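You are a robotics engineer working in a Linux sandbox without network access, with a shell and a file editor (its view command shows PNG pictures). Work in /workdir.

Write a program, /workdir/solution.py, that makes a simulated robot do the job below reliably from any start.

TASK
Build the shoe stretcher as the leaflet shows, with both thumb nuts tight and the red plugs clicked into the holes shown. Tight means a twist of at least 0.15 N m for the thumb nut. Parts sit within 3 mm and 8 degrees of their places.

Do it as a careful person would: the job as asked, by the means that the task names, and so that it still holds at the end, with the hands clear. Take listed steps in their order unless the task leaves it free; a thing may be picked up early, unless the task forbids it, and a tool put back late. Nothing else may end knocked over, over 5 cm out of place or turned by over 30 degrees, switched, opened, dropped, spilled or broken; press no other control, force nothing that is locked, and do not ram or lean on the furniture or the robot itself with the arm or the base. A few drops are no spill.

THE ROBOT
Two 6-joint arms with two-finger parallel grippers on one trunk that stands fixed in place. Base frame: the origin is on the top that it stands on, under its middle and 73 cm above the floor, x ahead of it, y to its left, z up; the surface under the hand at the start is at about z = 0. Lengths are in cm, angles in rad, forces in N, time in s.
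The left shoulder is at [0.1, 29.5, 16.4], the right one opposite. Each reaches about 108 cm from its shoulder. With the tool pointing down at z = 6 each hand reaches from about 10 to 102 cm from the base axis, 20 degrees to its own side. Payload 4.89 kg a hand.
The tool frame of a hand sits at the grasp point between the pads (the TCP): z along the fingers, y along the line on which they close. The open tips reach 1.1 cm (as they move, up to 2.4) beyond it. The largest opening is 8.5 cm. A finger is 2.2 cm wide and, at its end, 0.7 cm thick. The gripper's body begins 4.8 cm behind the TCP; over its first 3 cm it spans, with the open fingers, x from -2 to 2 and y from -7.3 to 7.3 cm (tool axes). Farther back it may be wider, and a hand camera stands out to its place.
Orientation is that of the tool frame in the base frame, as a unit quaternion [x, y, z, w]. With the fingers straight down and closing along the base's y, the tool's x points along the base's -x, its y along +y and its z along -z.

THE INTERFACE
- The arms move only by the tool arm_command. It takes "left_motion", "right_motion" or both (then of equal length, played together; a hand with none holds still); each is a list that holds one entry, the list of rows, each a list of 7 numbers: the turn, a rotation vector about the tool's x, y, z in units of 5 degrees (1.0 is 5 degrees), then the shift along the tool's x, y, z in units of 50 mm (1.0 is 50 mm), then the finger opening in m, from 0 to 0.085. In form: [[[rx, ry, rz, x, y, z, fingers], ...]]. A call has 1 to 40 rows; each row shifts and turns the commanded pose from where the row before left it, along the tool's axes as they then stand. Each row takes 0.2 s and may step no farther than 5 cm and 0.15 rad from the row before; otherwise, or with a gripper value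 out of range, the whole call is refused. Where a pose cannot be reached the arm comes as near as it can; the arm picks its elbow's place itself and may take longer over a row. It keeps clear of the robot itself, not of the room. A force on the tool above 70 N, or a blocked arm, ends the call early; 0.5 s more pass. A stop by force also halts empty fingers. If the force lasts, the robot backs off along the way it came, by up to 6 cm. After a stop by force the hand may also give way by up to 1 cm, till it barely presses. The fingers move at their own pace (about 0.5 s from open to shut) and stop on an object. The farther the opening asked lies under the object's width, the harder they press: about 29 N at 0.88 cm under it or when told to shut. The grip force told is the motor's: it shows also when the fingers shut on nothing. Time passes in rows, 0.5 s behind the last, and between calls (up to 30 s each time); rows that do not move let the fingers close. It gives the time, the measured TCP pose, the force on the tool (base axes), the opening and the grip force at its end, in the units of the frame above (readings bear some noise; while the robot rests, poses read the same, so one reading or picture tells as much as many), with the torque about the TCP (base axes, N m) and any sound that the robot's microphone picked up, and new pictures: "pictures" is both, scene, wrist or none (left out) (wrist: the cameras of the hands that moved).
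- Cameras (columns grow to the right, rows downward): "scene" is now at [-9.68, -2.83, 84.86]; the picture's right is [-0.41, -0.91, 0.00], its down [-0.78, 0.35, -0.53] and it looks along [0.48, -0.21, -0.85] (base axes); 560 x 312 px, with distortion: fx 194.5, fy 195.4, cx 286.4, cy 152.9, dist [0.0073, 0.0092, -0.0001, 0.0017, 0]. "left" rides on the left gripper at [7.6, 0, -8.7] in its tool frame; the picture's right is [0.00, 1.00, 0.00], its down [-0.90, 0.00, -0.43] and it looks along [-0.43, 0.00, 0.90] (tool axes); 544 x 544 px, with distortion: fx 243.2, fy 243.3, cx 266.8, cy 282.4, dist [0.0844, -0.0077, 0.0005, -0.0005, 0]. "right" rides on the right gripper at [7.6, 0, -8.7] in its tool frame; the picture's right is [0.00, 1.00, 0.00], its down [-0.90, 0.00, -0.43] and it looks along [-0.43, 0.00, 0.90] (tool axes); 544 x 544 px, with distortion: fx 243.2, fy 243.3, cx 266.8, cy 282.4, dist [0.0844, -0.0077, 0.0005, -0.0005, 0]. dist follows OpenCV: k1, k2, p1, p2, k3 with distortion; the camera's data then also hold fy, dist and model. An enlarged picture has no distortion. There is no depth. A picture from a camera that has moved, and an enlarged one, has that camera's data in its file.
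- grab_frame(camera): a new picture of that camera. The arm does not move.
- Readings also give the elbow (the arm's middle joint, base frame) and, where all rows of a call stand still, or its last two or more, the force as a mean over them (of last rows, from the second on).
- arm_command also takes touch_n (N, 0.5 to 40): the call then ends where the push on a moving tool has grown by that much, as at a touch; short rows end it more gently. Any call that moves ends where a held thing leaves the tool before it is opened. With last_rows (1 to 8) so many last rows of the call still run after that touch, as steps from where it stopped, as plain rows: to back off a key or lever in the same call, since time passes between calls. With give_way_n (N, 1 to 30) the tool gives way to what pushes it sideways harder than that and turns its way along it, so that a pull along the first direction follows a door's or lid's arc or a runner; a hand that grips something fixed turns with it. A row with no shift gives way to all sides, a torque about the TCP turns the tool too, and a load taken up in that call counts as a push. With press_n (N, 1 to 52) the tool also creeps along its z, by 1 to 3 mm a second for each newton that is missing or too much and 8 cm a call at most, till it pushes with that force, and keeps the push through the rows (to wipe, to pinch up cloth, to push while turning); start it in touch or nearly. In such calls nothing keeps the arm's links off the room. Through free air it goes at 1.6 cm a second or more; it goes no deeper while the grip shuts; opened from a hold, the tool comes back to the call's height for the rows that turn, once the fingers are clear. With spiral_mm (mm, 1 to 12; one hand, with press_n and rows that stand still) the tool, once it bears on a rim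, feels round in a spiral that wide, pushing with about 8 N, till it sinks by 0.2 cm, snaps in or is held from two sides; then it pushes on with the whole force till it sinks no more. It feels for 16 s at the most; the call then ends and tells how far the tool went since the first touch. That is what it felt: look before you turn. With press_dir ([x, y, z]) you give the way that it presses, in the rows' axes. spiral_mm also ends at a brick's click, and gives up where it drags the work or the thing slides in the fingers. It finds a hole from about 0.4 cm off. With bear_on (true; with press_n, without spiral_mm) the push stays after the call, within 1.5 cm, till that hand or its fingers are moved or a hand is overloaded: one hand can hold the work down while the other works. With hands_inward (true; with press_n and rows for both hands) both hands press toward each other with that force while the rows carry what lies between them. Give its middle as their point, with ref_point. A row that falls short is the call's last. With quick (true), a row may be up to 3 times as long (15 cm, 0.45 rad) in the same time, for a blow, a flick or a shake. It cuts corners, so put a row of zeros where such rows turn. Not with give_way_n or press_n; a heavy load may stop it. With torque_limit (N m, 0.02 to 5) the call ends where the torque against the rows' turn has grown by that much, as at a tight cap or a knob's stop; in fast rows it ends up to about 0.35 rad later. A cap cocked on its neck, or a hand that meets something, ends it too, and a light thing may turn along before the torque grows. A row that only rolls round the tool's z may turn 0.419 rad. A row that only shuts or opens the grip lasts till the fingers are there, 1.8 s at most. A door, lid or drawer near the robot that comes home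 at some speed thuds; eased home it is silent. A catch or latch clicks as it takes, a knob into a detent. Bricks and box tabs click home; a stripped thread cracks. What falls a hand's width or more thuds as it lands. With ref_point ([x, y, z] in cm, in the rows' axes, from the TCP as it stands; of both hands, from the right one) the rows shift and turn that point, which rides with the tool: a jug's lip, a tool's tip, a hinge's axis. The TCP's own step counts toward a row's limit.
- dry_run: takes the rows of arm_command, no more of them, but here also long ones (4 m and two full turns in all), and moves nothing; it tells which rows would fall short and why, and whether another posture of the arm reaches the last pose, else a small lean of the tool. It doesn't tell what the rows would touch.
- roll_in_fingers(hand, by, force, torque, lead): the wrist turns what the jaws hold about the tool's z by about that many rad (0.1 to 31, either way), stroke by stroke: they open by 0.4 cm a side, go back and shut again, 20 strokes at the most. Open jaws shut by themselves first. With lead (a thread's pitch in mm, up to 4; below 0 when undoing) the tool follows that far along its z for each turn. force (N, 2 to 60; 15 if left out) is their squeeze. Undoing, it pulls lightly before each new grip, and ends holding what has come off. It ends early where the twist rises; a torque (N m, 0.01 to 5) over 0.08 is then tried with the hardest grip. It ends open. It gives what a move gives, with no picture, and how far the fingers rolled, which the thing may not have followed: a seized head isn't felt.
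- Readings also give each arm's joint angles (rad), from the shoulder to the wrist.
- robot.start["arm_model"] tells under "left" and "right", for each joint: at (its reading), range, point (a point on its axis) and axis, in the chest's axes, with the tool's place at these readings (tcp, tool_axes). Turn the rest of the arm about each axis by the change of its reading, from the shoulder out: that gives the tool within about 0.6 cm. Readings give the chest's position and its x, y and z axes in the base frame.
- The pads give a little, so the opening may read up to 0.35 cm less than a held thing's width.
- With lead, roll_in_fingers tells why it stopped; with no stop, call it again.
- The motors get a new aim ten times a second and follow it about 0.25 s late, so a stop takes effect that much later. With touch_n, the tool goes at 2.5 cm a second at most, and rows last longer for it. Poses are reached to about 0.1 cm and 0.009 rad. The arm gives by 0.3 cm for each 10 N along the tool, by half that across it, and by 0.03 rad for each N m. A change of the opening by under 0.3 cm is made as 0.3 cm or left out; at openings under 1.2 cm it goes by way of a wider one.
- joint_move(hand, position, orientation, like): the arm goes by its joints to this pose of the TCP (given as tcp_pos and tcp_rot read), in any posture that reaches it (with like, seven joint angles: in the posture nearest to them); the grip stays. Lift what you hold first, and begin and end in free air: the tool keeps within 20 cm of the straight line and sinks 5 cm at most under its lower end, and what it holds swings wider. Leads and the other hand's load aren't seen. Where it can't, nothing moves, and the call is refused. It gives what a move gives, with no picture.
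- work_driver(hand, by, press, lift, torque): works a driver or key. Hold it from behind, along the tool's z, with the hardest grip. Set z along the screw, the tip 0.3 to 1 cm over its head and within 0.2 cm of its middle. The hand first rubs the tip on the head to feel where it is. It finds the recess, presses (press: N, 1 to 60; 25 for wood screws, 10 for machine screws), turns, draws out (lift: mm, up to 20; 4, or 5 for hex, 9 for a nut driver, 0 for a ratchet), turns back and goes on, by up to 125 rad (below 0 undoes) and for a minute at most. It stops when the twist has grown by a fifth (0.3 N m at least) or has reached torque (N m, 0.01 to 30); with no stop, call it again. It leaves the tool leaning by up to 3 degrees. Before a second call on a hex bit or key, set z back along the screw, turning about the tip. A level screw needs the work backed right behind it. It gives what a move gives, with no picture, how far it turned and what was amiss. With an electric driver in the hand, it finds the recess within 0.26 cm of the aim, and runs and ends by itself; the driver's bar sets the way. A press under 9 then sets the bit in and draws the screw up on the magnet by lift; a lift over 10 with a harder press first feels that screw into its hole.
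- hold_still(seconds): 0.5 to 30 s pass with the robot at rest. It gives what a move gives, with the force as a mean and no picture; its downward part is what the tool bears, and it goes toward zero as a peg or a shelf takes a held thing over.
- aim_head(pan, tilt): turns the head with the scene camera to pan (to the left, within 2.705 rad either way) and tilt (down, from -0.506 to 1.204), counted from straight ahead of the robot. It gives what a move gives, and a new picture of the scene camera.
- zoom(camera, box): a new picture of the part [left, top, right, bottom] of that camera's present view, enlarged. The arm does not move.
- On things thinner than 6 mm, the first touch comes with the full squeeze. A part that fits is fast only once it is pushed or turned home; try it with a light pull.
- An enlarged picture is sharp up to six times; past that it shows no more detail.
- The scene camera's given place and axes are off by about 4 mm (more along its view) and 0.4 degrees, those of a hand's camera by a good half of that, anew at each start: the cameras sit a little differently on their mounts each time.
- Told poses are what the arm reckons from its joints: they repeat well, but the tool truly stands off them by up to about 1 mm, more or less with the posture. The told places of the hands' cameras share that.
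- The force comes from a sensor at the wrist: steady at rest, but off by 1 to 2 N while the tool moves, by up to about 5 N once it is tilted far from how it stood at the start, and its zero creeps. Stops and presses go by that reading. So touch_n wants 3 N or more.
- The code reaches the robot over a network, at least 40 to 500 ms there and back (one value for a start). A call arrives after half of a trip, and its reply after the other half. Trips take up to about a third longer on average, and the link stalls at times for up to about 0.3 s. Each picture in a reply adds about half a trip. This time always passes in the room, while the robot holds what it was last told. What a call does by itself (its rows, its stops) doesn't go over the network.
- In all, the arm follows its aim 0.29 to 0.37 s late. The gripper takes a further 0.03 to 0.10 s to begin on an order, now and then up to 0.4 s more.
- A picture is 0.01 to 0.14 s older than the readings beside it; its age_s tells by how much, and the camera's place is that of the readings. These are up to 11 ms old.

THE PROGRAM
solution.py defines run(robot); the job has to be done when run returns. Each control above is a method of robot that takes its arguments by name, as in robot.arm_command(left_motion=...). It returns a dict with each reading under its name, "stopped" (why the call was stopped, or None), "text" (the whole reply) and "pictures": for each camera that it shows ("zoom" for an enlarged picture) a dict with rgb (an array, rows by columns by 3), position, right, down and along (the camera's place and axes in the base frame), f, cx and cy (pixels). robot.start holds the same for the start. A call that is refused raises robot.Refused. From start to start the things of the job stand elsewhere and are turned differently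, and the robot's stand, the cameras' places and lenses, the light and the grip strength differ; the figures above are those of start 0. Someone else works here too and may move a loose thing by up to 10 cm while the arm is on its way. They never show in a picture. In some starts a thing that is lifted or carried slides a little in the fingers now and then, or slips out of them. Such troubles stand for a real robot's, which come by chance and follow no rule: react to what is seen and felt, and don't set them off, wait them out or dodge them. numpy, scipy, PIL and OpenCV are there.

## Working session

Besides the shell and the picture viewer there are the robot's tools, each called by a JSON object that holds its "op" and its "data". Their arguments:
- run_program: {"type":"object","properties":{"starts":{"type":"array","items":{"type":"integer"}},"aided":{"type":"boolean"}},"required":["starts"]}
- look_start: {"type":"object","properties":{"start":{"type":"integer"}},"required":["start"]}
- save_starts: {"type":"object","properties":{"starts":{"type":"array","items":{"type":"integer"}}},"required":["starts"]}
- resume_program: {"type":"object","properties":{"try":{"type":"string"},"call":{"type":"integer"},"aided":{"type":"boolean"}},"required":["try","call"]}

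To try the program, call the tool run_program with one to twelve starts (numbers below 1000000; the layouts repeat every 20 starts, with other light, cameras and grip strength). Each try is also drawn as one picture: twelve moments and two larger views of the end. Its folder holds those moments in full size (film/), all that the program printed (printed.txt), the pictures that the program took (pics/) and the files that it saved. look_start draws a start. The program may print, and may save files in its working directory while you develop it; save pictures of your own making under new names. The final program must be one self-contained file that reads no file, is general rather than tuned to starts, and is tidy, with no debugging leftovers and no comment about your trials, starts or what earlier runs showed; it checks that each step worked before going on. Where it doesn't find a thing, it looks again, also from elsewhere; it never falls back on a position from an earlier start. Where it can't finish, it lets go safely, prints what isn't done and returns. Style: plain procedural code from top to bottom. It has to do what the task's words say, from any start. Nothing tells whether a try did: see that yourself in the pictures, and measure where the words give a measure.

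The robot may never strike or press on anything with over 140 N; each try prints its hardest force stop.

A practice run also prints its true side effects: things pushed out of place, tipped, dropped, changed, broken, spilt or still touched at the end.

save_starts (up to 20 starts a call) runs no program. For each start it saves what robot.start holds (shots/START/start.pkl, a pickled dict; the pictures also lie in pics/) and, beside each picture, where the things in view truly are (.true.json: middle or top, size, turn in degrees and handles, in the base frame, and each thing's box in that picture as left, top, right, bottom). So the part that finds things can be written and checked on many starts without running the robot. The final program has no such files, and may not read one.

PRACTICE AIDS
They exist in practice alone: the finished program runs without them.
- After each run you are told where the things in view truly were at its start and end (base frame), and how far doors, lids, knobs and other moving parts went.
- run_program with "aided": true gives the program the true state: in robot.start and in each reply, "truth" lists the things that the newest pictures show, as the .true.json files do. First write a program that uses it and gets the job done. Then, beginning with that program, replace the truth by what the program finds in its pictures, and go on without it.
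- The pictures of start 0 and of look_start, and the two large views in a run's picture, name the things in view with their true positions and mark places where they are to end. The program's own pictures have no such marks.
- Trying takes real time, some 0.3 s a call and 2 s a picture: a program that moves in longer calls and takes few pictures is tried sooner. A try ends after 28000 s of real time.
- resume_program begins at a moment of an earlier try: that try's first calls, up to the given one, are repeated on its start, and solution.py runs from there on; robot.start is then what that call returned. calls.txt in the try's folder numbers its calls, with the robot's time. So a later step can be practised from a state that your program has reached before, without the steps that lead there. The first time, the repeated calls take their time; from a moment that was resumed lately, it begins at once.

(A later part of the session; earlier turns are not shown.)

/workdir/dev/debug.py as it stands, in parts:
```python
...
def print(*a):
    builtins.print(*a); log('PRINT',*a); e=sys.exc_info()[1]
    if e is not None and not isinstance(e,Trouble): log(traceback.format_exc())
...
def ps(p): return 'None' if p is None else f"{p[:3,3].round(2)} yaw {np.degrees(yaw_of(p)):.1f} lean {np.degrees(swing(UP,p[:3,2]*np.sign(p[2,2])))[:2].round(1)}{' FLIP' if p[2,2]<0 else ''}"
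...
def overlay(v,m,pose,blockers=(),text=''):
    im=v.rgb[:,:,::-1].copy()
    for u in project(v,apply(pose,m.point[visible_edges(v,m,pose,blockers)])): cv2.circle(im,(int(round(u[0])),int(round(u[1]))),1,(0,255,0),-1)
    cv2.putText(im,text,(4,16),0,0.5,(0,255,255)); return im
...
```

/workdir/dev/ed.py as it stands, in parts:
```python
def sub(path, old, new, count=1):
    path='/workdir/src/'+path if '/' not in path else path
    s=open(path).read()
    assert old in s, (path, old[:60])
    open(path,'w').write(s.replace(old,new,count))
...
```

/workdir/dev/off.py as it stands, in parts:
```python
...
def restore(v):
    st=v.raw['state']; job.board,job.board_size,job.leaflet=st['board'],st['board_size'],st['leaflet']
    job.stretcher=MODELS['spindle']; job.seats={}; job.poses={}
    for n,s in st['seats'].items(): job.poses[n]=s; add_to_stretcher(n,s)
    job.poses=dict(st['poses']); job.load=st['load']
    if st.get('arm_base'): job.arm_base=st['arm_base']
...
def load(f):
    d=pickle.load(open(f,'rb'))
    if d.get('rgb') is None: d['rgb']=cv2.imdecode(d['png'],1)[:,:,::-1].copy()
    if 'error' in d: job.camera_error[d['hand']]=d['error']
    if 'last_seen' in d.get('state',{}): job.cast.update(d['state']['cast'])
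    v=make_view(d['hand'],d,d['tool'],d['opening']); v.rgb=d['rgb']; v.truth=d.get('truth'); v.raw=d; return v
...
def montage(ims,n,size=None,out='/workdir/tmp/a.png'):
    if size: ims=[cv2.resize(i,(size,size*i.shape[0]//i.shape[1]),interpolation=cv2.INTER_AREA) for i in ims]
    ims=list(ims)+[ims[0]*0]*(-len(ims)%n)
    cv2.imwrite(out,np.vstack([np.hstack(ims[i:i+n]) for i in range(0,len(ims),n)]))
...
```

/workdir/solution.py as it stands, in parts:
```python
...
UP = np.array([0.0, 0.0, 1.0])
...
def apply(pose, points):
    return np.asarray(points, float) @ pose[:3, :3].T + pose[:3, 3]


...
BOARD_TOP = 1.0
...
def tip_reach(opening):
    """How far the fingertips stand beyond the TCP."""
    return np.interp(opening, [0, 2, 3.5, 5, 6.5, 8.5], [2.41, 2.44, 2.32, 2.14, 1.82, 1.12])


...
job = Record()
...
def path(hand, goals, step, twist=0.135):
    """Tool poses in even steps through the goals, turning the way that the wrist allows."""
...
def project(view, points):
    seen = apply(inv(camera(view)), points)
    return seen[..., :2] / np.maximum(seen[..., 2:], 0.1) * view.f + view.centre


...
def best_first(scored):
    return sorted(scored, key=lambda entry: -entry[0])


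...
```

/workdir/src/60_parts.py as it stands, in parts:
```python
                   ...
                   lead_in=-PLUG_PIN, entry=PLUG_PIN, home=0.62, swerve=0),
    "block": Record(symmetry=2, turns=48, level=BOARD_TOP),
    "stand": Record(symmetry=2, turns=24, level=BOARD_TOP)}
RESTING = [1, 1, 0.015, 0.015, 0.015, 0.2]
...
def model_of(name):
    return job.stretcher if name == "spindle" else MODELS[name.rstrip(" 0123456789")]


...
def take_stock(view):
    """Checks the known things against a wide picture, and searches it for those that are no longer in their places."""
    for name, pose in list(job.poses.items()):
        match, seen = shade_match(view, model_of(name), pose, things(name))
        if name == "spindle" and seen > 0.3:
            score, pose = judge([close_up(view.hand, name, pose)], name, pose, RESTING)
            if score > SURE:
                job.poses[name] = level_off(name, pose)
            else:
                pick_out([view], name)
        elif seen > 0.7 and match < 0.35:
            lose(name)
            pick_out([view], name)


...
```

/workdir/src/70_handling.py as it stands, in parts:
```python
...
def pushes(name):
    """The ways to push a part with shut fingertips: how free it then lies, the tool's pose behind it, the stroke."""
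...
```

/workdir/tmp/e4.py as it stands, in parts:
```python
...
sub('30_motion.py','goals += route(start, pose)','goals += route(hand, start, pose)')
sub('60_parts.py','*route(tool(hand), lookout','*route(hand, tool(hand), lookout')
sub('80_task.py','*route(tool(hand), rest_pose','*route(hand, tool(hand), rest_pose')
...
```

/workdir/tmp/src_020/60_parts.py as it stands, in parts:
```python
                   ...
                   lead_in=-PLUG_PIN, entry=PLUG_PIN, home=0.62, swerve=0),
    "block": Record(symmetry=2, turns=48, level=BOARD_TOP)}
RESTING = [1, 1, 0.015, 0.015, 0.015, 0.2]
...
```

```bash
cd /workdir && cat src/70_handling.py
```

```text
# ---------------------------------------------------------------- taking and setting down

STEEPEST = 1.15


def grip_on(name, yaw, pitch=0.0):
    """A tool pose on a part, and how far the fingertips reach past the spot that they grip."""
    kind = kind_of(name)
    depth = kind.depth + 0.35 * abs(np.sin(pitch))
    return pointing_down(kind.contact, yaw, pitch) @ frame(UP * (depth - tip_reach(kind.width))), depth


def lean_of(pose):
    return np.arccos(np.clip(-pose[2, 2], -1, 1))


def strain(hand, pose):
    """How awkward a tool pose is for an arm."""
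    return (lean_and_yaw(hand, pose)[1] / np.pi) ** 2 + lean_of(pose) ** 2


def tightness(space):
    """The cost of leaving only that much space around the gripper."""
    return 3 * max(0, 0.7 - space)


def usual_holds(name, pose):
    """The ways to hold a part by its usual sides: its pose as then counted, the tool's pose on it and so on."""
    kind = kind_of(name)
    for twin, yaw, pitch in product(twins(name, pose), kind.yaws, np.arange(-9, 10) * 0.26):
        grip, depth = grip_on(name, yaw, pitch)
        yield Record(pose=twin, grip=grip, contact=kind.contact, width=kind.width, depth=depth, pitch=pitch,
                     cost=0.6 * kind.yaws.index(yaw) + 4 * abs((twin @ grip)[2, 1]))


def fitting_holds(name, pose):
    """Those of the usual holds in which a part can be fitted."""
    return (hold for hold in usual_holds(name, pose) if abs(hold.pitch) <= kind_of(name).steepest)


def odd_holds(name, pose):
    """The ways to hold a part from above by any two sides that face away from each other."""
    model, middle = model_of(name), apply(pose, model_of(name).skin.mean(0))
    points = np.vstack([model.skin, model.point, model.point])
    normals = np.vstack([model.skin_normal, model.n1, model.n2])
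    for yaw, pitch, ahead in product(np.arange(24) * np.pi / 12, (0, 0.4, -0.4, 0.8, -0.8), (0, 0.7, -0.7)):
        axes = inv(pose) @ pointing_down(middle, yaw, pitch) @ frame([ahead, 0, 0])
        x, y, z = apply(inv(axes), points).T
        between, outward = np.abs(x) < 1, normals @ axes[:3, 1]
        low, high = y[between].min().round(1), y[between].max().round(1)
        sides = [z[between & (abs(y - end) < 0.2) & (sign * outward > 0.94)] for end, sign in [(low, -1), (high, 1)]]
        if high - low < 5.6 and all(map(len, sides)):
            top, bottom = max(map(min, sides)), min(map(max, sides))
            spot = axes @ frame([0, (low + high) / 2, min(top + 0.3, (top + bottom) / 2)])
            off_centre = norm(((pose @ spot)[:3, 3] - middle)[:2])
            if bottom > top - 0.2 and off_centre < 2:
                yield Record(pose=pose, grip=spot @ frame(UP * (0.7 - tip_reach(high - low))), contact=spot[:3, 3],
                             width=high - low, depth=0.7,
                             cost=0.25 * (high - low) + off_centre + 20 * (1 - outward[between].max()))


def all_holds(name, pose):
    return chain(usual_holds(name, pose), odd_holds(name, pose))


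def with_room(name, hold):
    """Raises a hold and narrows its opening until the gripper has room; tells whether that can be done."""
    lowest = hold.pose @ hold.grip
    outline = np.vstack([gripper_model(hold.width + spare, True).corners for spare in (0, 1.8)])
    floor = min(0.05, floor_gap(apply(lowest, outline)))
    for rise in np.array([0.05, 0.2, 0.35, 0.47, 0.6]) - floor:
        depth = hold.depth + rise * lowest[2, 2]
        if rise > 1 or depth < 0.06:
            break
        if room(above(lowest, rise), hold.width, name) < 0.02:
            continue
        spaces = [(room(above(lowest, rise), hold.width + spare, name), spare) for spare in (1.8, 1.1, 0.5)]
        if costs := [(1.8 - spare + tightness(space), spare) for space, spare in spaces if space > 0.02]:
            cost, spare = min(costs)
            hold.grip, hold.opening, hold.depth = inv(hold.pose) @ above(lowest, rise), hold.width + spare, depth
            hold.cost += cost + 2 * (rise + floor)
            return True
    return False


def count_alike(pose, poses):
    return sum(np.less(gap(pose, earlier), (1.5, 0.2)).all() for earlier in poses)


def choose_hold(hand, name, pose, goals, holds):
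    """The best of the holds on a part that also brings it to one of the goals, or None."""
    plans, missed = [], []
    for hold in holds(name, pose):
        ends = [goal for goal in goals if max(lean_of(hold.pose @ hold.grip), lean_of(goal @ hold.grip)) < STEEPEST]
        if ends and with_room(name, hold):
            taking, ends = hold.pose @ hold.grip, sorted(ends, key=lambda goal: strain(hand, goal @ hold.grip))
            clear = (goal for goal in ends if keeps_clear(hand, goal @ hold.grip, hold.width + 0.6))
            if ends := list(islice(clear, 3)):
                hold.cost += strain(hand, taking) + 2 * lean_of(taking) ** 2 + 4 * lean_of(ends[0] @ hold.grip)
                plans.append((hold.cost + 2 * count_alike(taking, job.tried), hold, taking, ends))
    for _, hold, taking, ends in sorted(plans, key=lambda plan: plan[0]):
        if not count_alike(taking, missed) and can_reach(hand, taking):
            for hold.goal in ends:
                if can_reach(hand, taking, above(hold.goal @ hold.grip, 0.8)):
                    return hold
        missed.append(taking)
    return None


def check_loads():
    """Checks that the held parts are still between the fingers; if not, notes where they fell."""
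    for hand, load in job.load.items():
        slipped = f"({hand} hand): the held thing left" in (job.reading["stopped"] or "")
        if load and (slipped or width(hand) < load.width - 0.5):
            job.last_seen[load.name], job.load[hand] = middle_of(load.name, held(hand)), None
            raise Trouble(f"the {load.name} is not in the fingers")


def held(hand):
    """The pose of the part that a hand holds."""
    return tool(hand) @ job.load[hand].pose


def look_in_hand(hand):
    """Measures how the held part sits in the fingers; it may have slid down or pivoted there."""
    load = job.load[hand]
    view = close_up(hand, load.name, held(hand), 0.8)
    pivot, best = flat(apply(view.tool, UP * 1.8), np.arctan2(-view.tool[0, 1], view.tool[1, 1])), (None, 0.0)
    for pitch in (0, 0.08, -0.08, 0.16, -0.16, 0.25, -0.25, 0.35, -0.35):
        start = pivot @ tipped(pitch) @ inv(pivot) @ held(hand)
        best = max(best, fit(model_of(load.name), start, [view], IN_HAND, pivot=pivot), key=lambda result: result[1])
        if best[1] > 0.65:
            break
    if best[1] < 0.35:
        raise Trouble(f"the {load.name} sits badly in the fingers")
    load.pose = inv(view.tool) @ best[0]


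def take(hand, name, goals, holds):
    """Grips a part so that it can be brought to one of the goals, and lifts it. Gives that goal.

    For a shallow hold the fingertips go down until they touch what the part lies on.
    """
    model, first = model_of(name), inspect(hand, name)
    hold = choose_hold(hand, name, job.poses[name], goals, holds)
    if not hold:
        raise Unreachable(f"the {hand} hand has no hold on the {name}")
    job.tried.append(taking := hold.pose @ hold.grip)
    job.opening[hand], fingers = hold.opening, gripper_model(hold.width).corners
    over = min(apply(hold.pose, model.corners)[:, 2].max() - apply(taking, fingers)[:, 2].min() + 0.7, 3.5)
    lower(hand, above(taking, over))
    second, pose = close_up(hand, name, hold.pose, 1.5), hold.pose
    if shade_match(second, model, pose, things(name))[1] > 0.25:
        score, pose = judge([first, second], name, pose, ANYHOW)
        if min(score, judge([second], name, pose, LYING, 0.15)[0]) < LIKELY:
            raise Trouble(f"the {name} has moved")
    pose = min(twins(name, level_off(name, pose)), key=lambda twin: gap(twin, hold.pose)[1])
    taking = above(pose @ hold.grip, max(0, 0.03 - floor_gap(apply(pose @ hold.grip, fingers))))
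    settle(hand, above(taking, over))
    if slide(hand, UP * (taking[2, 3] - tool(hand)[2, 3]), 0.5, touch_n=6) and gap(tool(hand), taking)[0] > 0.3:
        raise Trouble(f"the fingers met something at the {name}")
    if hold.depth < 0.17:
        sink(hand, 0.5)
    in_hand = inv(tool(hand)) @ pose
    in_hand[1, 3] -= apply(in_hand, hold.contact)[1]
    job.load[hand] = Record(name=name, pose=in_hand, width=hold.width, origin=job.poses.pop(name))
    set_fingers(hand, hold.width - 1.2)
    slide(hand, UP * 1.5, 0.4)
    lift(hand)
    look_in_hand(hand)
    job.tried.clear()
    return hold.goal


def carry(hand, pose):
    """Brings the held part to a pose in free air."""
    travel(hand, pose @ inv(job.load[hand].pose))


def let_go(hand, spare):
    """Opens the fingers and lifts the hand; a finger that lies under the part is drawn out first."""
    job.poses[job.load[hand].name], job.load[hand] = held(hand), None
    set_fingers(hand, width(hand) + spare)
    if abs(tool(hand)[2, 1]) > 0.3:
        slide(hand, -3 * tool(hand)[:3, 2], 0.5)
    lift(hand)


def set_down(hand, pose):
    """Lowers the held part until it rests, and lets go."""
    goal = pose @ inv(job.load[hand].pose)
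    travel(hand, at_height(goal, TRAVEL_HEIGHT))
    sink(hand, TRAVEL_HEIGHT - goal[2, 3] + 0.4)
    let_go(hand, 1.2)


def intrusion(points, *left_out):
    """How deep points reach into the board or the things about."""
    return max(-floor_gap(points), *(depth_in(planes, apply(inv(pose), points)).max()
                                     for model, pose in things(*left_out) for planes in model.planes))


def pushes(name):
    """The ways to push a part with shut fingertips: how free it then lies, the tool's pose behind it, the stroke."""
    points = apply(job.poses[name], model_of(name).point)
    middle, low, high = points.mean(0), points[:, 2].min(), points[:, 2].max()
    crowd = np.vstack([apply(pose, model.skin) for model, pose in things(name)])
    crowd = KDTree(crowd[crowd[:, 2] > low + 0.3, :2])
    for yaw, height in product(np.arange(24) * np.pi / 12, np.arange(low + 0.04, high - 0.2, 0.6)):
        lane = flat([*middle[:2], height], yaw)
        x, y, z = apply(inv(lane), points).T
        if (ahead := (np.abs(x) < 1.1) & (z > 0.15)).any():
            start, way = lane @ pointing_down([0, (y - z / 2)[ahead].min() - 1.3, tip_reach(0)]), lane[:3, 1]
            for length in range(7):
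                pose, moved = shifted(start, length * way), points + max(0, length - 0.7) * way
                fingers = apply(pose, gripper_model(0).corners)
                if floor_gap(fingers) < 0 or room(pose, 0, name) < 0.02 or intrusion(moved, name) > 0.25:
                    break
                if length > 2:
                    outward = norm(moved.mean(0) - job.board[:3, 3])
                    freedom = min(crowd.query(moved[:, :2])[0].min(), 2.5) - 0.05 * outward - 0.1 * height
                    yield freedom, start, length * way


def push_clear(hands, name):
    """Pushes a part that the fingers cannot get around to where it has more room."""
    for hand in hands:
        park(hand)
    for (_, start, stroke), hand in product(best_first(pushes(name)), hands):
        start = min(start, start @ flat([0, 0, 0], np.pi), key=lambda pose: strain(hand, pose))
        if can_reach(hand, start, shifted(start, stroke)):
            job.opening[hand] = 0.0
            lower(hand, above(start, 0.8))
            sink(hand, tool(hand)[2, 3] - start[2, 3])
            slide(hand, stroke, 0.3, touch_n=10)
            lift(hand)
            job.opening[hand] = 6.0
            return lose(name)
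    raise Trouble(f"neither hand can get at the {name}")


def free_places(name, attitude):
    """Poses in which a part could rest on the board in that attitude, the roomiest first."""
    model = model_of(name)
    others = np.vstack([apply(pose, thing.skin) for thing, pose in things(name)[1:]])[:, :2]
    spots = [apply(job.board, [x, y, 0]) for x in (-7, -2, 3) for y in range(-26, 27, 4)]
    spots.sort(key=lambda spot: 0.1 * norm(spot - [32, 0, 0]) - min(norm(others - spot[:2], axis=1).min(), 12))
    for spot, yaw in product(spots[:6], np.arange(8) * np.pi / 4):
        pose = resting(name, flat(spot, yaw) @ attitude @ frame(-model.middle))
        if norm(apply(pose, model.corners)[:, None, :2] - others, axis=2).min() > 2:
            yield pose


def lay_out(hands, name, goals, turn_over):
    """Moves a part to a free spot: much as it lies, or turned over into the best rest that can be had.

    In an odd hold it may be let go short of that rest, to tip into it. With no hold at all it is pushed.
    """
    pose, ways = job.poses[name], [(all_holds, 0), (odd_holds, 0.58)]
    for hand in hands:
        park(hand)
    swings = [swing(pose[:3, :3] @ rest[2, :3] + 1e-4, UP) for rest in kind_of(name).rests]
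    for tilt, (holds, short), hand in product(swings if turn_over else sorted(swings, key=norm), ways, hands):
        attitude = frame(rotation=turn(unit(tilt) * max(0, norm(tilt) - short)) @ pose[:3, :3])
        places = list(free_places(name, attitude))
        if choose_hold(hand, name, pose, places, holds):
            handy = (place for place in places[:24] if choose_hold(hand, name, place, goals, fitting_holds))
            for choice in filter(None, [list(islice(handy, 10)), places]):
                with suppress(Unreachable):
                    set_down(hand, take(hand, name, choice, holds))
                    return lose(name)
    return push_clear(hands, name)


def pick_up(name, goals):
    """Takes a part so that it can be brought to one of the goals. Gives the hand.

    Where it lies badly it is laid out first; after three failed grips in a row it is pushed to another spot.
    """
    for turn_over in (False, True, True, True, True):
        hands = [nearer := nearer_hand(middle_of(name, pose_of(name))), other(nearer)]
        if len(job.tried) > 2:
            job.tried.clear()
            push_clear(hands, name)
        for hand in hands:
            with suppress(Unreachable):
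                take(hand, name, goals, fitting_holds)
                return hand
        lay_out(hands, name, goals, turn_over)
    raise Trouble(f"the {name} does not come to lie well")


def put_aside(hand):
    """Sets the held part down as it hangs in the fingers: on a free spot, or else where it came from."""
    load = job.load[hand]
    lift(hand)
    places = free_places(load.name, frame(rotation=held(hand)[:3, :3]))
    set_down(hand, next((pose for pose in places if can_reach(hand, pose @ inv(load.pose))), load.origin))


# ---------------------------------------------------------------- fitting parts to the stretcher

def locate(hand, point, others=()):
    """Measures the stretcher around a point of it. Gives the picture, or None if it does not show the stretcher."""
    view = photograph(hand, around(apply(pose_of("spindle"), point), 6.5))
    pose, quality = fit(job.stretcher, job.poses["spindle"], [view], RESTING, [*things("spindle"), *others], 0.8)
    if quality < 0.4:
        return None
    job.poses["spindle"] = level_off("spindle", pose)
    return view


def sight_seat(hand, seat, carrier):
    """Looks past the held part at its seat. Gives the seat's pose as the part that bears it tells it."""
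    load, target = job.load[hand], job.poses["spindle"] @ seat
    hover = at_height(target @ inv(load.pose), TRAVEL_HEIGHT)
    poses = [shifted(hover, (target[:3, 3] - apply(hover, [ahead, aside, 0])) * [1, 1, 0])
             for ahead in (6, 2) for aside in (5.5, -5.5)]
    for pose in islice((pose for pose in [*poses, hover] if can_reach(hand, pose)), 2):
        travel(hand, pose)
        blockers = [(model_of(load.name), held(hand))]
        if view := locate(hand, seat[:3, 3], blockers):
            spindle, base = job.poses["spindle"], job.seats.get(carrier, np.eye(4))
            blockers += [(model_of(name), spindle @ place) for name, place in job.seats.items() if name != carrier]
            seen, _ = fit(MODELS[carrier], spindle @ base, [view], [0.1, 0.1, 0.02, 0.005, 0.005, 0.015],
                          blockers + things("spindle"), 0.12)
            return level_off(carrier, seen) @ inv(base) @ seat
    raise Trouble("the stretcher is not where it was")


def align(hand, point, target):
    """Creeps until a point of the held part is straight over the target."""
    for _ in range(8):
        error = (target - apply(held(hand), point)) * [1, 1, 0]
        if norm(error) < 0.04:
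            return
        creep(hand, error * 0.6)


def press(hand, forces, **options):
    """Presses straight down with one force after the other, until a click is heard."""
    for force in forces:
        if not job.clicked:
            downward = [float(value) for value in -tool(hand)[2, :3]]
            command(hand, still_rows(hand, 5), press_n=force, press_dir=downward, **options)


def ease_down(hand, target):
    """Lowers the held part to a pose; held up, it feels for its hole or is turned out. Gives the height left."""
    kind = kind_of(job.load[hand].name)

    def height():
        return held(hand)[2, 3] - target[2, 3]

    sink(hand, height() + 0.2)
    for options in ({}, {"spiral_mm": 4}):
        if height() > kind.home and not kind.swerve:
            press(hand, [8], **options)
    for _ in range(3):
        if kind.swerve and kind.home < height() < kind.entry / 2:
            move(hand, above(held(hand), 0.3) @ flat([0, 0, 0], kind.swerve) @ inv(job.load[hand].pose))
            sink(hand, height() + 0.2)
    return height()


def put_on(hand, seat, carrier):
    """Brings the held part over its seat (a pose on the spindle) and lowers it on, as far as it goes freely."""
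    load = job.load[hand]
    kind = kind_of(load.name)

    def awkward(twin):
        pose = job.poses["spindle"] @ twin @ inv(load.pose)
        return strain(hand, pose) + tightness(room(above(pose, 0.5), kind.width + 0.8))

    for miss in [(0, 0), (0, 0), (0.15, 0), (-0.15, 0), (0, 0.15), (0, -0.15)]:
        chosen = next((twin for twin in sorted(twins(load.name, seat), key=awkward)
                       if can_reach(hand, above(job.poses["spindle"] @ twin @ inv(load.pose), 0.8))), None)
        if chosen is None:
            raise Trouble(f"the {hand} hand cannot reach the seat of the {load.name}")
        target = sight_seat(hand, chosen, carrier)
        carry(hand, above(target, kind.entry + 1.5))
        look_in_hand(hand)
        hover = above(target, kind.entry + 0.3 + 0.9 * np.sin(lean_of(tool(hand))))
        for _ in range(3):
            settle(hand, hover @ inv(load.pose))
            look_in_hand(hand)
            if gap(held(hand), hover)[1] < (0.06 if is_round(load.name) else 0.014):
                break
        align(hand, UP * kind.lead_in, target[:3, 3] + [*miss, 0])
        height = ease_down(hand, target)
        if height < kind.home:
            return
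        slide(hand, UP * (kind.entry + 0.6 - height), 0.4)
    raise Trouble(f"the {load.name} does not go on")


def is_seated(name, seat, play):
    """Whether a part, as last seen, sits on its seat or at most play above it."""
    pose = pose_of(name)
    pose = inv(pose_of("spindle") @ seat) @ pose
    x, y, z = middle_of(name, pose) - model_of(name).middle
    if is_round(name):
        straight = norm(swing(UP, pose[:3, 2])) < 0.2
    else:
        straight = min(norm(six(twin)[3:]) for twin in twins(name, pose)) < 0.1
    return straight and np.hypot(x, y) < 0.45 and -0.4 < z < play + 0.3


def install(name, seat, spare, play=0.0, forces=(), carrier="spindle"):
    """Fetches a part, lowers and presses it onto its seat and lets go, unless it is there already. Gives the hand."""
    if job.retries:
        lose(name)
        pose_of(name)
        inspect(hand := nearer_hand(apply(pose_of("spindle"), seat[:3, 3])), "spindle")
        if is_seated(name, seat, play):
            return hand
    job.clicked = False
    hand = pick_up(name, twins(name, job.poses["spindle"] @ seat))
    put_on(hand, seat, carrier)
    if forces and lean_of(tool(hand)) < 0.2:
        press(hand, forces)
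        slide(hand, UP * 0.1, 0.1)
    let_go(hand, spare)
    return hand


def shows_seated(hand, name, seat, play):
    """Whether a picture from where the hand is shows a part on its seat, or at most play above it."""
    job.poses[name] = above(job.poses["spindle"] @ seat, play / 2)
    view = locate(hand, middle_of(name, seat))
    if not view:
        return False
    score, job.poses[name] = judge([view], name, above(job.poses["spindle"] @ seat, play / 2), SEATED, 0.6)
    return score > LIKELY and is_seated(name, seat, play)


def check_seat(hand, name, seat, play=0.0):
    """Looks whether a part sits on its seat; where it does not seem to, again from other sides."""
    if not shows_seated(hand, name, seat, play):
        inspect(hand, "spindle")
        stops = islice(look_round(hand, name, job.poses["spindle"] @ seat), 3)
        if not any(shows_seated(hand, name, seat, play) for _ in stops):
            raise Trouble(f"the {name} does not sit in its place")


def press_on(hand, point, forces):
    """Presses on a point of the stretcher with shut fingers. Gives how far above it they stayed."""
    job.opening[hand] = 0.0
    poses = [job.poses["spindle"] @ pointing_down(point + UP * tip_reach(0), yaw) for yaw in np.arange(4) * np.pi / 2]
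    poses.sort(key=lambda pose: strain(hand, pose) + tightness(room(above(pose, 0.8), 0.0)))
    pose = first_in_reach(hand, poses)
    lower(hand, above(pose, 1.5))
    sink(hand, 2)
    press(hand, forces)
    height = tool(hand)[2, 3] - pose[2, 3]
    slide(hand, UP, 0.3)
    job.opening[hand] = 6.0
    lift(hand)
    return height
```

```bash
cd /workdir && cat src/80_task.py; for f in debug quick drop resume plan off ed rep; do echo "#### $f"; cat dev/$f.py; done
```

```text
# ---------------------------------------------------------------- the steps of the leaflet

PARTS = ["spindle", "left half", "right half", "plate", "nut 1", "nut 2", "heel", "plug 1", "plug 2", "plug 3"]
THREAD = 0.8


def find_parts():
    """The parts that are easiest to tell are searched for first, as each one found is left out after that."""
    survey(["plug 1", "plug 2", "plug 3", "spindle", "left half", "right half", "block", "heel", "plate",
            "nut 1", "nut 2"])
    for name in PARTS:
        pose_of(name)
    job.poses["stand"] = flat([*pose_of("plate")[:2, 3], BOARD_TOP], yaw_of(pose_of("plate")))


def spindle_place():
    """Where on the board the stretcher has room to be built, toe to the right; None if it can stay where it is."""
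    loose = np.vstack([apply(pose, model.skin) for model, pose in things("spindle")[1:]])
    footprint = np.vstack([box((BUTT_X, -3), (-1.6, 1.6), [0]), box((-2, TOE_X), (-4.4, 4.4), [0])])

    def cost(pose):
        x, y, _ = apply(inv(pose), loose).T
        space = min(np.hypot(np.maximum(abs(x - middle) - length, 0), np.maximum(abs(y) - wide, 0)).min()
                    for middle, length, wide in [(5.5, 8, 4.4), (5, 2, 6.5), (-9.2, 2.5, 4.5), (-16, 2.3, 3.5)])
        overhang = (np.abs(apply(inv(job.board) @ pose, footprint)[:, :2]) - job.board_size).max()
        askew = wrap(yaw_of(pose) - yaw_of(job.board) + np.pi / 2)
        return (2 * max(0, 1.8 - space) ** 2 + 5 * max(0, overhang + 1) + 4 * askew ** 2 + 5000 * (1 - pose[2, 2])
                + 0.01 * (pose[0, 3] - 30) ** 2 + 0.003 * (pose[1, 3] + 4) ** 2)

    places = [job.board @ flat([x, y, BOARD_TOP], askew - np.pi / 2)
              for x in np.arange(-10, 8, 1.0) for y in np.arange(-16, 17, 1.5) for askew in np.arange(-3, 4) * 0.12]
    best = min(places, key=cost)
    return None if cost(job.poses["spindle"]) < cost(best) + 1.5 else best


def lay_spindle():
    if job.retries:
        lose("spindle")
        find("spindle")
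    goal = spindle_place()
    if goal is not None:
        hand = pick_up("spindle", [goal])
        carry(hand, shifted(held(hand), (middle_of("spindle", goal) - middle_of("spindle", held(hand))) * [1, 1, 0]))
        set_down(hand, goal)
        job.poses["spindle"] = goal
        inspect(hand, "spindle")
        if gap(job.poses["spindle"], goal)[0] > 2:
            raise Trouble("the spindle is not where it was to be laid")


def fit_half(name, side):
    """The toe is turned out by a hair on the way down, so that it clears the brass wedge."""
    seat = frame([0, side * STUD_Y, SEAT])
    hand = install(name, seat @ flat([0, 0, 0], side * 0.009), 0.35)
    if press_on(hand, apply(seat, [5.6, side * 0.2, TOE_TOP]), [12]) > 0.28:
        raise Trouble(f"the {name} does not go down onto its front pin")
    check_seat(hand, name, seat)
    add_to_stretcher(name, seat)


def fit_plate():
    seat = frame([0, 0, SEAT + HUMP])
    check_seat(install("plate", seat, 0.8), "plate", seat)
    add_to_stretcher("plate", seat)


def hold_knob():
    """The left hand grips the spindle's knob, leaning away from the studs."""
    inspect("left", "spindle")
    poses = [job.poses["spindle"] @ pointing_down(KNOB, yaw, pitch) @ frame([0, 0, 0.6 - tip_reach(3)])
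             for yaw, pitch in [(0, 0.4), (np.pi, -0.5), (0, 0.25), (np.pi, -0.3), (np.pi, 0)]]
    grip = first_in_reach("left", [pose for pose in poses if room(pose, 4.4, "spindle") > 0.2])
    job.opening["left"] = 4.4
    lower("left", above(grip, 3))
    settle("left", above(grip, 3))
    if slide("left", -UP * 3, 0.5, touch_n=6):
        raise Trouble("the fingers met something at the knob")
    set_fingers("left", 2.2)
    if not 2.5 < width("left") < 3.4:
        raise Trouble("the knob is not in the fingers")


def run_down():
    """The right hand rolls the nut between its fingers until that stops turning."""
    for _ in range(6):
        job.reading = job.robot.roll_in_fingers(hand="right", by=31, force=15, torque=0.25, lead=1.0)
        if "twist" in (job.reading["stopped"] or ""):
            return
    raise Trouble("the nut does not come to a stop")


def twist_tight():
    """The right hand twists the nut on in small steps until its wrist feels well over the twist that is asked."""
    set_fingers("right", 1.1)
    for _ in range(12):
        command("right", rows_along("right", [np.eye(4), flat([0, 0, 0], 0.035)]) + still_rows("right", 3))
        if job.reading["right_wrist_torque"][2] > 0.23:
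            return
    raise Trouble("the nut does not get tight")


def fit_nut(name, side):
    """Starts a nut on its stud; the right hand tightens it while the left one holds the knob."""
    seat = frame([0, side * STUD_Y, SEAT + HUMP + PLATE_THICK])
    check_seat(install(name, seat, 0.9, THREAD), name, seat, THREAD)
    hold_knob()
    grip, _ = grip_on(name, 0)
    poses = [twin @ grip for twin in twins(name, job.poses["spindle"] @ seat)]
    seated = min(poses, key=lambda pose: strain("right", pose) + tightness(room(pose, 3.3, name)))
    job.opening["right"] = 3.3
    travel("right", at_height(seated, TRAVEL_HEIGHT))
    if not shows_seated("right", name, seat, THREAD):
        raise Trouble(f"{name} is not to be seen on its stud")
    pose = shifted(seated, job.poses[name][:3, 3] - (seated @ inv(grip))[:3, 3])
    settle("right", above(pose, 1.5))
    if slide("right", -UP * 1.5, 0.5, touch_n=6):
        raise Trouble(f"the fingers met something at {name}")
    run_down()
    slide("right", UP * ((job.poses["spindle"] @ seat @ grip)[2, 3] - tool("right")[2, 3]), 0.3, touch_n=6)
    twist_tight()
    for hand, opening in [("right", 3.3), ("left", 4.4)]:
        set_fingers(hand, opening)
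        lift(hand)
    check_seat("right", name, seat)
    add_to_stretcher(name, seat)


def fit_heel():
    seat = frame([HEEL_PIN_X, 0, SEAT])
    check_seat(install("heel", seat, 1.2, forces=[10]), "heel", seat)
    add_to_stretcher("heel", seat)


def fit_plug(name, side, number):
    """A plug is pushed home in the grip; where the hand leans or that fails, with the fingertips."""
    x, y = PLUG_HOLES[number]
    seat, play, forces = frame([x, side * (STUD_Y + y), SEAT + TOE_TOP]), 0.6, (10, 20, 30, 40, 50)
    hand = install(name, seat, 0.9, play, forces, "left half" if side > 0 else "right half")
    if not job.clicked:
        check_seat(hand, name, seat, play)
        press_on(hand, apply(seat, [0, 0, 1.34]), forces)
    if not job.clicked:
        raise Trouble(f"{name} does not click in")
    check_seat(hand, name, seat, play / 2)
    add_to_stretcher(name, seat)


def clear_hands():
    """Sets down what the hands hold, lets go and lifts them clear."""
    for hand in HANDS:
        with suppress(Exception):
            if job.load[hand]:
                put_aside(hand)
        with suppress(Exception):
            if job.load[hand]:
                sink(hand, tool(hand)[2, 3])
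                let_go(hand, 1.2)
        if job.reading[hand + "_grasp_force"] > 5:
            set_fingers(hand, width(hand) + 0.9)
        lift(hand)


def attempt(step, *details):
    """Does a step, starting it afresh after a trouble."""
    for retries in range(8):
        job.retries = retries
        try:
            return step(*details)
        except Exception as trouble:
            print(f"{step.__name__}: {trouble}")
            clear_hands()
    raise Trouble(f"{step.__name__} failed again and again")


def begin(robot):
    job.robot, job.reading, job.clicked = robot, robot.start, False
    job.opening, job.load = dict.fromkeys(HANDS, 8.5), dict.fromkeys(HANDS)
    job.cast, job.camera_error = {}, dict.fromkeys(HANDS, np.eye(4))
    job.mount = {hand: inv(tool(hand)) @ told_camera(robot.start["pictures"][hand]) for hand in HANDS}
    job.arm_base = {hand: np.array(robot.start["arm_model"][hand]["point"][0][:2]) for hand in HANDS}
    job.poses, job.last_seen, job.tried, job.seats, job.stretcher = {}, {}, [], {}, MODELS["spindle"]
    for hand in HANDS:
        move(hand, at_height(tool(hand), 38), pointing_down([42, SIDE[hand] * 27, 38]))


def run(robot):
    begin(robot)
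    try:
        for hand in ("right", "left"):
            attempt(tune_camera, hand)
        attempt(find_parts)
        marks = attempt(read_leaflet)
        attempt(lay_spindle)
        attempt(fit_half, "left half", 1)
        attempt(fit_half, "right half", -1)
        attempt(fit_plate)
        attempt(fit_nut, "nut 1", 1)
        attempt(fit_nut, "nut 2", -1)
        attempt(fit_heel)
        for number, mark in enumerate(marks, 1):
            attempt(fit_plug, f"plug {number}", *mark)
        print("The stretcher is built.")
    except Trouble as trouble:
        print(f"Stopped, as {trouble}. Not fitted: {', '.join(name for name in PARTS[1:] if name not in job.seats)}.")
    for hand in HANDS:
        move(hand, *route(hand, tool(hand), rest_pose(hand)))
#### debug

# ================================================================ development hooks
import builtins, pickle, time, os, traceback, sys
_log=open('log.txt','w')
def log(*a): builtins.print(*a,file=_log,flush=True)
def print(*a):
    builtins.print(*a); log('PRINT',*a); e=sys.exc_info()[1]
    if e is not None and not isinstance(e,Trouble): log(traceback.format_exc())
np.set_printoptions(precision=2,suppress=True,linewidth=200)
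def ps(p): return 'None' if p is None else f"{p[:3,3].round(2)} yaw {np.degrees(yaw_of(p)):.1f} lean {np.degrees(swing(UP,p[:3,2]*np.sign(p[2,2])))[:2].round(1)}{' FLIP' if p[2,2]<0 else ''}"
def ds(p): v=six(p); return f"{v[:3].round(2)} {np.degrees(v[3:]).round(1)}"
DBG=Record(n=0,calls=0,truth={},pics=0,save=True,quiet=0,t0=time.time(),known={},dry=0)
try: DBG.start=int(os.getcwd().split('start')[-1].split('_')[0])
except Exception: DBG.start=0
class Spy:
    def __init__(s,r): s.r=r; s.start=r.start; s.Refused=r.Refused; s.note(r.start)
    def note(s,o):
        if o.get('truth'): DBG.last_truth=o['truth']
    def __getattr__(s,name):
        def f(**k):
            DBG.calls+=1; o=getattr(s.r,name)(**k); s.note(o)
            if name=='zoom': return o
            if name=='dry_run':
                DBG.dry+=1
                if 'fall short' in o['text']: log(f'   #{DBG.calls} dry',o['text'][:130].replace('\n',' '))
                return o
            hs=[h for h in HANDS if h+'_motion' in k or k.get('hand')==h]
            opt={a:(np.round(b,2).tolist() if a=='press_dir' else b) for a,b in k.items() if 'motion' not in a}
            for h in hs:
                q=frame(o[h+'_tcp_pos'],Rotation.from_quat(o[h+'_tcp_rot']).as_matrix())
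                log(f"   #{DBG.calls} t{o['t']:.0f} {h[0].upper()} {name if name!='arm_command' else len(k[h+'_motion'][0])} {opt or ''} {q[:3,3]} y{np.degrees(yaw_of(q[:3,:3]@DOWN)):.1f} F{o.get(h+'_mean force') or o[h+'_force']} T{o[h+'_wrist_torque']} w{o[h+'_grip_width']} g{o[h+'_grasp_force']}",(o['stopped'] or '').replace('the force on the tool changed by as much as was asked','TOUCH').split(';')[0][:160])
            extra=[l for l in o['text'].split('\n') if not any(l.startswith(p) for p in ('t:','left_','right_','chest','head','truth','left joints','right joints','stopped in row'))]
            if extra: log('      >',' | '.join(extra)[:500])
            return o
        return f
_make_view=make_view
def make_view(hand,picture,tool_pose,opening):
    v=_make_view(hand,picture,tool_pose,opening); DBG.pics+=1; v.id=DBG.pics; v.rgb=picture['rgb']
    v.raw=dict(picture,hand=hand,opening=opening,tool=tool_pose,mount=job.mount[hand],error=job.camera_error[hand].copy(),truth=getattr(DBG,'last_truth',None),
        state={k:getattr(job,k,None) for k in ('poses','seats','cast','board','board_size','leaflet','load','last_seen','arm_base')})
    if DBG.save:
        r=dict(v.raw); r['rgb']=None; r['png']=cv2.imencode('.jpg',v.rgb[:,:,::-1],[cv2.IMWRITE_JPEG_QUALITY,97,cv2.IMWRITE_JPEG_SAMPLING_FACTOR,cv2.IMWRITE_JPEG_SAMPLING_FACTOR_444])[1]; pickle.dump(r,open(f'v{v.id:03d}.pkl','wb'))
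    return v
def overlay(v,m,pose,blockers=(),text=''):
    im=v.rgb[:,:,::-1].copy()
    for u in project(v,apply(pose,m.point[visible_edges(v,m,pose,blockers)])): cv2.circle(im,(int(round(u[0])),int(round(u[1]))),1,(0,255,0),-1)
    cv2.putText(im,text,(4,16),0,0.5,(0,255,255)); return im
TRUTH={'stretcher spindle':('spindle',[-4.5,0,2.95]),'left wooden toe half':('left half',[5.7,.35,2.1]),'right wooden toe half':('right half',[5.7,-.35,2.1]),'wooden heel block':('heel',[-.2,0,2.05]),'brass hinge plate':('plate',[0,0,.15]),'thumb nut':('nut',[0,0,.7]),'red bunion plug':('plug',[0,0,.2])}
def truth_of(v,kind,p):
    c=[(np.array(t['centre'])-apply(p,TRUTH[t['name']][1]),t) for t in v.raw['truth'] or [] if TRUTH.get(t['name'],[0])[0]==kind]
    if not c: return ''
    d,t=min(c,key=lambda a:norm(a[0])); return f" | true-fit {d.round(2)} yaw {t['yaw']} tilt {t['tilt']}"
def note_fit(tag,model,pose,p,q,views,blockers):
    name=([n for n,m in MODELS.items() if m is model]+['spindle'])[0]; DBG.n+=1
    log(f'  {tag}{DBG.n:03d} v{[v.id for v in views]} {name} q {q:.2f} {ps(p)} | moved {ds(inv(pose)@p)}'+truth_of(views[-1],name,p))
    if DBG.save: cv2.imwrite(f'f{DBG.n:03d}.jpg',np.hstack([overlay(v,model,p,blockers,f'{DBG.n} {name} {q:.2f}') for v in views[:3]]),[cv2.IMWRITE_JPEG_QUALITY,85])
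_fit=fit
def fit(model,pose,views,spread,blockers=(),*a,**k):
    p,q=_fit(model,pose,views,spread,blockers,*a,**k)
    if not DBG.quiet: note_fit('fit',model,pose,p,q,views,blockers)
    return p,q
_judge=judge
def judge(views,name,pose,spread,reach=0.9,others=()):
    DBG.quiet+=1
    try: q,p=_judge(views,name,pose,spread,reach,others)
    finally: DBG.quiet-=1
    if not DBG.quiet: note_fit('jdg',model_of(name),pose,p,q,views,[*things(name),*others])
    return q,p
_search=search
def search(views,name,*a):
    DBG.quiet+=1; t=time.time()
    try: r=_search(views,name,*a)
    finally: DBG.quiet-=1
    log(f'  search v{[v.id for v in views]} {name} ({time.time()-t:.0f}s):',' ; '.join(f'{s:.2f} {ps(p)}' for s,p in r[:3]),truth_of(views[-1],name.rstrip(' 123'),r[0][1]) if r else '')
    if r and len(views)>1: note_fit('best',model_of(name),r[0][1],r[0][1],r[0][0],views,things(name))
    return r
def _traced(f):
    def g(*a,**k):
        log(f'== {f.__name__}',*[x for x in a if isinstance(x,(str,int))],f'[{time.time()-DBG.t0:.0f}s]'); r=f(*a,**k)
        if r is not None and not isinstance(r,Record): log(f'   <- {f.__name__}',ps(r) if getattr(r,'shape',0)==(4,4) else str(r).replace('\n','')[:150] if f.__name__!='calibrate' else f'{ds(job.camera_error[a[0]])} {ps(r[0])} misfit {r[1]:.2f}')
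        return r
    g.__name__=f.__name__; return g
for _n in 'survey read_leaflet tune_camera calibrate lay_spindle spindle_place fit_half fit_plate fit_nut fit_heel fit_plug take put_on find inspect check_seat press_on hold_knob run_down twist_tight set_down clear_hands lay_out sight_seat put_aside drag_clear'.split():
    if _n in globals(): globals()[_n]=_traced(globals()[_n])
_run=run
def run(robot):
    try: _run(Spy(robot))
    except Exception: log(traceback.format_exc()); raise
    finally: log('END',f'[{time.time()-DBG.t0:.0f}s]',DBG.calls,'calls',DBG.dry,'dry')

_choose=choose_hold
def choose_hold(hand,name,pose,goals,holds):
    t=time.time(); r=_choose(hand,name,pose,goals,holds)
    log(f'   choose_hold {holds.__name__} {hand} {name} at {ps(pose)} {len(goals)} goals ({time.time()-t:.0f}s) ->', r and f'tool {ps(r.pose@r.grip)} w {r.width:.1f} open {r.opening:.1f} goal tool {ps(r.goal@r.grip)}')
    return r
#### quick

def fit_nut(name, side):
    log('== fit_nut (quick)',name)
    seat = frame([0, side * STUD_Y, SEAT + HUMP + PLATE_THICK])
    check_seat(install(name, seat, 0.9, THREAD), name, seat, THREAD)
    add_to_stretcher(name, above(seat, 0.6))
#### drop

# forced drops and forced misses (development only)
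_rng=np.random.default_rng(DBG.start)
_P={'spindle':0.25,'left half':0.3,'right half':0.3,'plate':0.6,'nut 1':0.4,'nut 2':0.4,'heel':0.7,'plug 1':0.35,'plug 2':0.35,'plug 3':0.35}
DROPS={n:int(_rng.integers(1,4)) for n,p in _P.items() if _rng.random()<p}
MISSES={n:_rng.uniform(0,6.28) for n in _P if n not in DROPS and 'half' not in n and _rng.random()<0.5}
log('DROPS',DROPS,'MISSES',MISSES)
_travel=travel
def travel(hand,goal):
    load=job.load[hand]
    if load and load.name in DROPS:
        DROPS[load.name]-=1
        if DROPS[load.name]<=0 or load.name=='spindle':
            del DROPS[load.name]
            rows=rows_along(hand,path(hand,route(hand,tool(hand),goal),2.5)); k=int(_rng.integers(1,max(2,len(rows)-1)))
            rows=rows[:k+2]; spin=_rng.normal(size=3)*0.7
            for r in rows[-3:]: r[:3]=[float(a) for a in np.clip(np.array(r[:3])*0.3+spin,-0.95,0.95)]
            for r in rows[-2:]: r[6]=min(0.085,(load.width+1.5)/100)
            rows+=[[0,0,0,0,0,0,rows[-1][6]]]*2+[[0,0,0,0,0,0,job.opening[hand]/100]]*4
            log('PRINT FORCED DROP',load.name)
            command(hand,rows)
    return _travel(hand,goal)
_align=align
def align(hand,point,target):
    name=job.load[hand].name
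    if name in MISSES:
        a=MISSES.pop(name); target=target+0.25*np.array([np.cos(a),np.sin(a),0]); log('PRINT FORCED MISS',name)
    return _align(hand,point,target)
_attempt=attempt
def attempt(step,*details):
    for retries in range(7):
        job.retries=retries
        try: return step(*details)
        except Exception as trouble:
            print(f"{step.__name__}: {trouble}"); clear_hands()
    print('GAVE UP',step.__name__,*details)
    if step.__name__ not in ('fit_nut','fit_heel','fit_plug'): raise Trouble('end')
#### resume

# resume from a saved moment (development only): PLAN = {start: (try folder, last picture number, steps)}
import glob
def run(robot):
    folder,number,steps=PLAN[DBG.start]
    first=pickle.load(open(f'/workdir/shots/{DBG.start}/start.pkl','rb'))
    spy=Spy(robot); now=robot.start; spy.start=first
    job.robot,job.reading,job.clicked=spy,now,False
    job.opening,job.load={h:now[h+'_grip_width'] for h in HANDS},dict.fromkeys(HANDS)
    job.camera_error,job.mount={}, {}
    for k in range(1,number+1):
        d=pickle.load(open(f'/workdir/runs/{folder}/v{k:03d}.pkl','rb')); job.camera_error[d['hand']]=d['error']; job.mount[d['hand']]=d['mount']
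    st=d['state']; job.cast,job.board,job.board_size,job.leaflet,job.arm_base=st['cast'],st['board'],st['board_size'],st['leaflet'],st['arm_base']
    job.stretcher=MODELS['spindle']; job.seats={}; job.poses={}; job.tried=[]; job.last_seen=st['last_seen']; job.retries=0
    for n,s in st['seats'].items(): job.poses[n]=s; add_to_stretcher(n,s)
    job.poses=dict(st['poses'])
    try:
        for step,*details in steps: attempt(globals()[step],*details)
        print('resumed steps done')
    except Trouble as t: print('FAILED',t)
    finally: log('END',f'[{time.time()-DBG.t0:.0f}s]',DBG.calls,'calls',DBG.dry,'dry')
#### plan
PLAN={612:('022_start612',83,[('fit_plate',)]),616:('022_start616',71,[('fit_plate',)]),602:('022_start602',75,[('fit_plate',)]),614:('022_start614',60,[('fit_plate',)]),
611:('022_start611',106,[('fit_nut','nut 2',-1)])}
#### off
# offline helpers: exec src, load saved views
import glob,pickle,os,sys,time
for _f in sorted(glob.glob('/workdir/src/*.py')): exec(compile(open(_f).read(),_f,'exec'))
np.set_printoptions(precision=2,suppress=True,linewidth=200)
job.camera_error={h:np.eye(4) for h in HANDS}; job.cast={}; job.retries=0; job.tried=[]; job.last_seen={}
def restore(v):
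    st=v.raw['state']; job.board,job.board_size,job.leaflet=st['board'],st['board_size'],st['leaflet']
    job.stretcher=MODELS['spindle']; job.seats={}; job.poses={}
    for n,s in st['seats'].items(): job.poses[n]=s; add_to_stretcher(n,s)
    job.poses=dict(st['poses']); job.load=st['load']
    if st.get('arm_base'): job.arm_base=st['arm_base']
TRUTH={'stretcher spindle':('spindle',[-4.5,0,2.95]),'left wooden toe half':('left half',[5.7,.35,2.1]),'right wooden toe half':('right half',[5.7,-.35,2.1]),'wooden heel block':('heel',[-.2,0,2.05]),'brass hinge plate':('plate',[0,0,.15]),'thumb nut':('nut',[0,0,.7]),'red bunion plug':('plug',[0,0,.2])}
def true_poses(truth):
    out=[]
    for t in truth:
        if t['name'] in TRUTH:
            n,o=TRUTH[t['name']]; out.append((n,flat(t['centre'],np.radians(t['yaw']))@frame(-np.array(o)),t))
    return out
def ps(p): return f"{p[:3,3].round(2)} yaw {np.degrees(yaw_of(p)):.1f} lean {np.degrees(swing(UP,p[:3,2]))[:2].round(1)}"
def ds(p): v=six(p); return f"{v[:3].round(2)} {np.degrees(v[3:]).round(1)}"
def load(f):
    d=pickle.load(open(f,'rb'))
    if d.get('rgb') is None: d['rgb']=cv2.imdecode(d['png'],1)[:,:,::-1].copy()
    if 'error' in d: job.camera_error[d['hand']]=d['error']
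    if 'last_seen' in d.get('state',{}): job.cast.update(d['state']['cast'])
    v=make_view(d['hand'],d,d['tool'],d['opening']); v.rgb=d['rgb']; v.truth=d.get('truth'); v.raw=d; return v
def overlay(v,m,pose,blockers=(),im=None,col=(0,255,0),r=1):
    im=v.rgb[:,:,::-1].copy() if im is None else im
    for u in project(v,apply(pose,m.point[visible_edges(v,m,pose,blockers)])): cv2.circle(im,(int(round(u[0])),int(round(u[1]))),r,col,-1)
    return im
def montage(ims,n,size=None,out='/workdir/tmp/a.png'):
    if size: ims=[cv2.resize(i,(size,size*i.shape[0]//i.shape[1]),interpolation=cv2.INTER_AREA) for i in ims]
    ims=list(ims)+[ims[0]*0]*(-len(ims)%n)
    cv2.imwrite(out,np.vstack([np.hstack(ims[i:i+n]) for i in range(0,len(ims),n)]))
SURVEYS=sorted(glob.glob('/workdir/runs/007_*')+glob.glob('/workdir/runs/008_*'),key=lambda s:int(s.split('start')[1]))
#### ed
def sub(path, old, new, count=1):
    path='/workdir/src/'+path if '/' not in path else path
    s=open(path).read()
    assert old in s, (path, old[:60])
    open(path,'w').write(s.replace(old,new,count))
def between(path, a, b, new):
    path='/workdir/src/'+path if '/' not in path else path
    s=open(path).read(); i=s.index(a); j=s.index(b,i) if b else len(s)
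    open(path,'w').write(s[:i]+new+s[j:])
#### rep
# compact report of a run: python dev/rep.py 014
import sys,glob,re
for d in sorted(glob.glob(f'/workdir/runs/{sys.argv[1]}_*'),key=lambda s:int(s.split('start')[1].split('_')[0])):
    try: L=open(d+'/log.txt').read().split('\n')
    except Exception: print(d,'no log'); continue
    out=[]
    for i,l in enumerate(L):
        if l.startswith('PRINT'): out.append(f'[{i+1}] '+l[6:110])
        if l.startswith('== find') or l.startswith('== lay_out'): out.append(f'[{i+1}] '+l[3:].split('[')[0].strip())
        if l.startswith('Traceback'): out.append(f'[{i+1}] TRACEBACK '+[x for x in L[i:] if 'Error' in x or 'Refused' in x][-1][:150])
    n=sum(l.startswith('== sight_seat') for l in L); m=sum(l.startswith('== put_on') for l in L)
    t=[re.search(r' t(\d+) ',l)[1] for l in L if re.match(r'   #\d+ t\d+ ',l)]
    print(d.split('_',1)[1],f'puts {m}/{n} t{t[-1] if t else 0}',L[-2][:24],'|',' ; '.join(out))
```

```bash
cd /workdir && python - <<'E'
import sys; sys.path.insert(0,'dev')
from ed import *
sub('60_parts.py','''    "block": Record(symmetry=2, turns=48, level=BOARD_TOP),
    "stand": Record(symmetry=2, turns=24, level=BOARD_TOP)}''','''    "block": Record(symmetry=2, turns=48, level=BOARD_TOP)}''')
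sub('60_parts.py','elif seen > 0.7 and match < 0.35:','elif name != "stand" and seen > 0.7 and match < 0.35:')
sub('/workdir/dev/debug.py','drag_clear','push_clear')
E
./mk.sh && python dev/unused.py; awk 'length>120' solution.py | wc -l
cat > tmp/t_push.py <<'E'
exec(open('/workdir/dev/off.py').read())
ims=[]
for f in ['022_start616/v071','022_start612/v083','022_start602/v075','022_start614/v060']:
    v=load(f'/workdir/runs/{f}.pkl'); restore(v)
    print(f, {k:ps(p) for k,p in job.poses.items() if k in('plate','spindle','stand')})
    if 'plate' not in job.poses: print('no plate'); continue
    t=time.time(); r=best_first(pushes('plate')); print(len(r),f'{time.time()-t:.0f}s')
    for s,start,stroke in r[:4]: print('  ',round(s,2),start[:3,3],stroke)
    im=overlay(v,model_of('plate'),job.poses['plate'])
    if r:
        s,start,stroke=r[0]; tip=apply(start,UP*tip_reach(0))
        a,b=project(v,np.array([tip,tip+stroke])).round().astype(int)
        cv2.arrowedLine(im,tuple(map(int,a)),tuple(map(int,b)),(0,0,255),2)
    ims.append(im)
montage(ims,2,500)
E
OMP_NUM_THREADS=1 python tmp/t_push.py
```

```text
1877 solution.py
unused top ['run']
box shadows {'y', 'z', 'x'}
half_model shadows {'y', 'z', 'x'}
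heel_model shadows {'y', 'z', 'x'}
move UNDEFINED {'step'}
creep shadows {'y', 'x'}
lookout shadows {'y', 'x'}
plug_marks shadows {'y', 'x'}
odd_holds shadows {'y', 'z', 'x'}
pushes shadows {'y', 'z', 'x'}
free_places shadows {'y', 'x'}
is_seated shadows {'y', 'z', 'x'}
spindle_place shadows {'y', 'x'}
fit_plug shadows {'y', 'x'}
unused fields []
0
022_start616/v071 {'stand': '[42.55  7.06  1.  ] yaw 90.2 lean [0. 0.]', 'spindle': '[28.44 -4.    1.  ] yaw -88.8 lean [-0.  0.]', 'plate': '[42.4  4.2  1. ] yaw 90.3 lean [ 0. -0.]'}Traceback (most recent call last):
  File "/workdir/tmp/t_push.py", line 7, in <module>
    t=time.time(); r=best_first(pushes('plate')); print(len(r),f'{time.time()-t:.0f}s')
                     ~~~~~~~~~~^^^^^^^^^^^^^^^^^
  File "/workdir/src/50_search.py", line 112, in best_first
    return sorted(scored, key=lambda entry: -entry[0])
  File "/workdir/src/70_handling.py", line 209, in pushes
    crowd = np.vstack([apply(pose, model.skin) for model, pose in things(name)])
                                   ^^^^^^^^^^
AttributeError: 'types.SimpleNamespace' object has no attribute 'skin'
```

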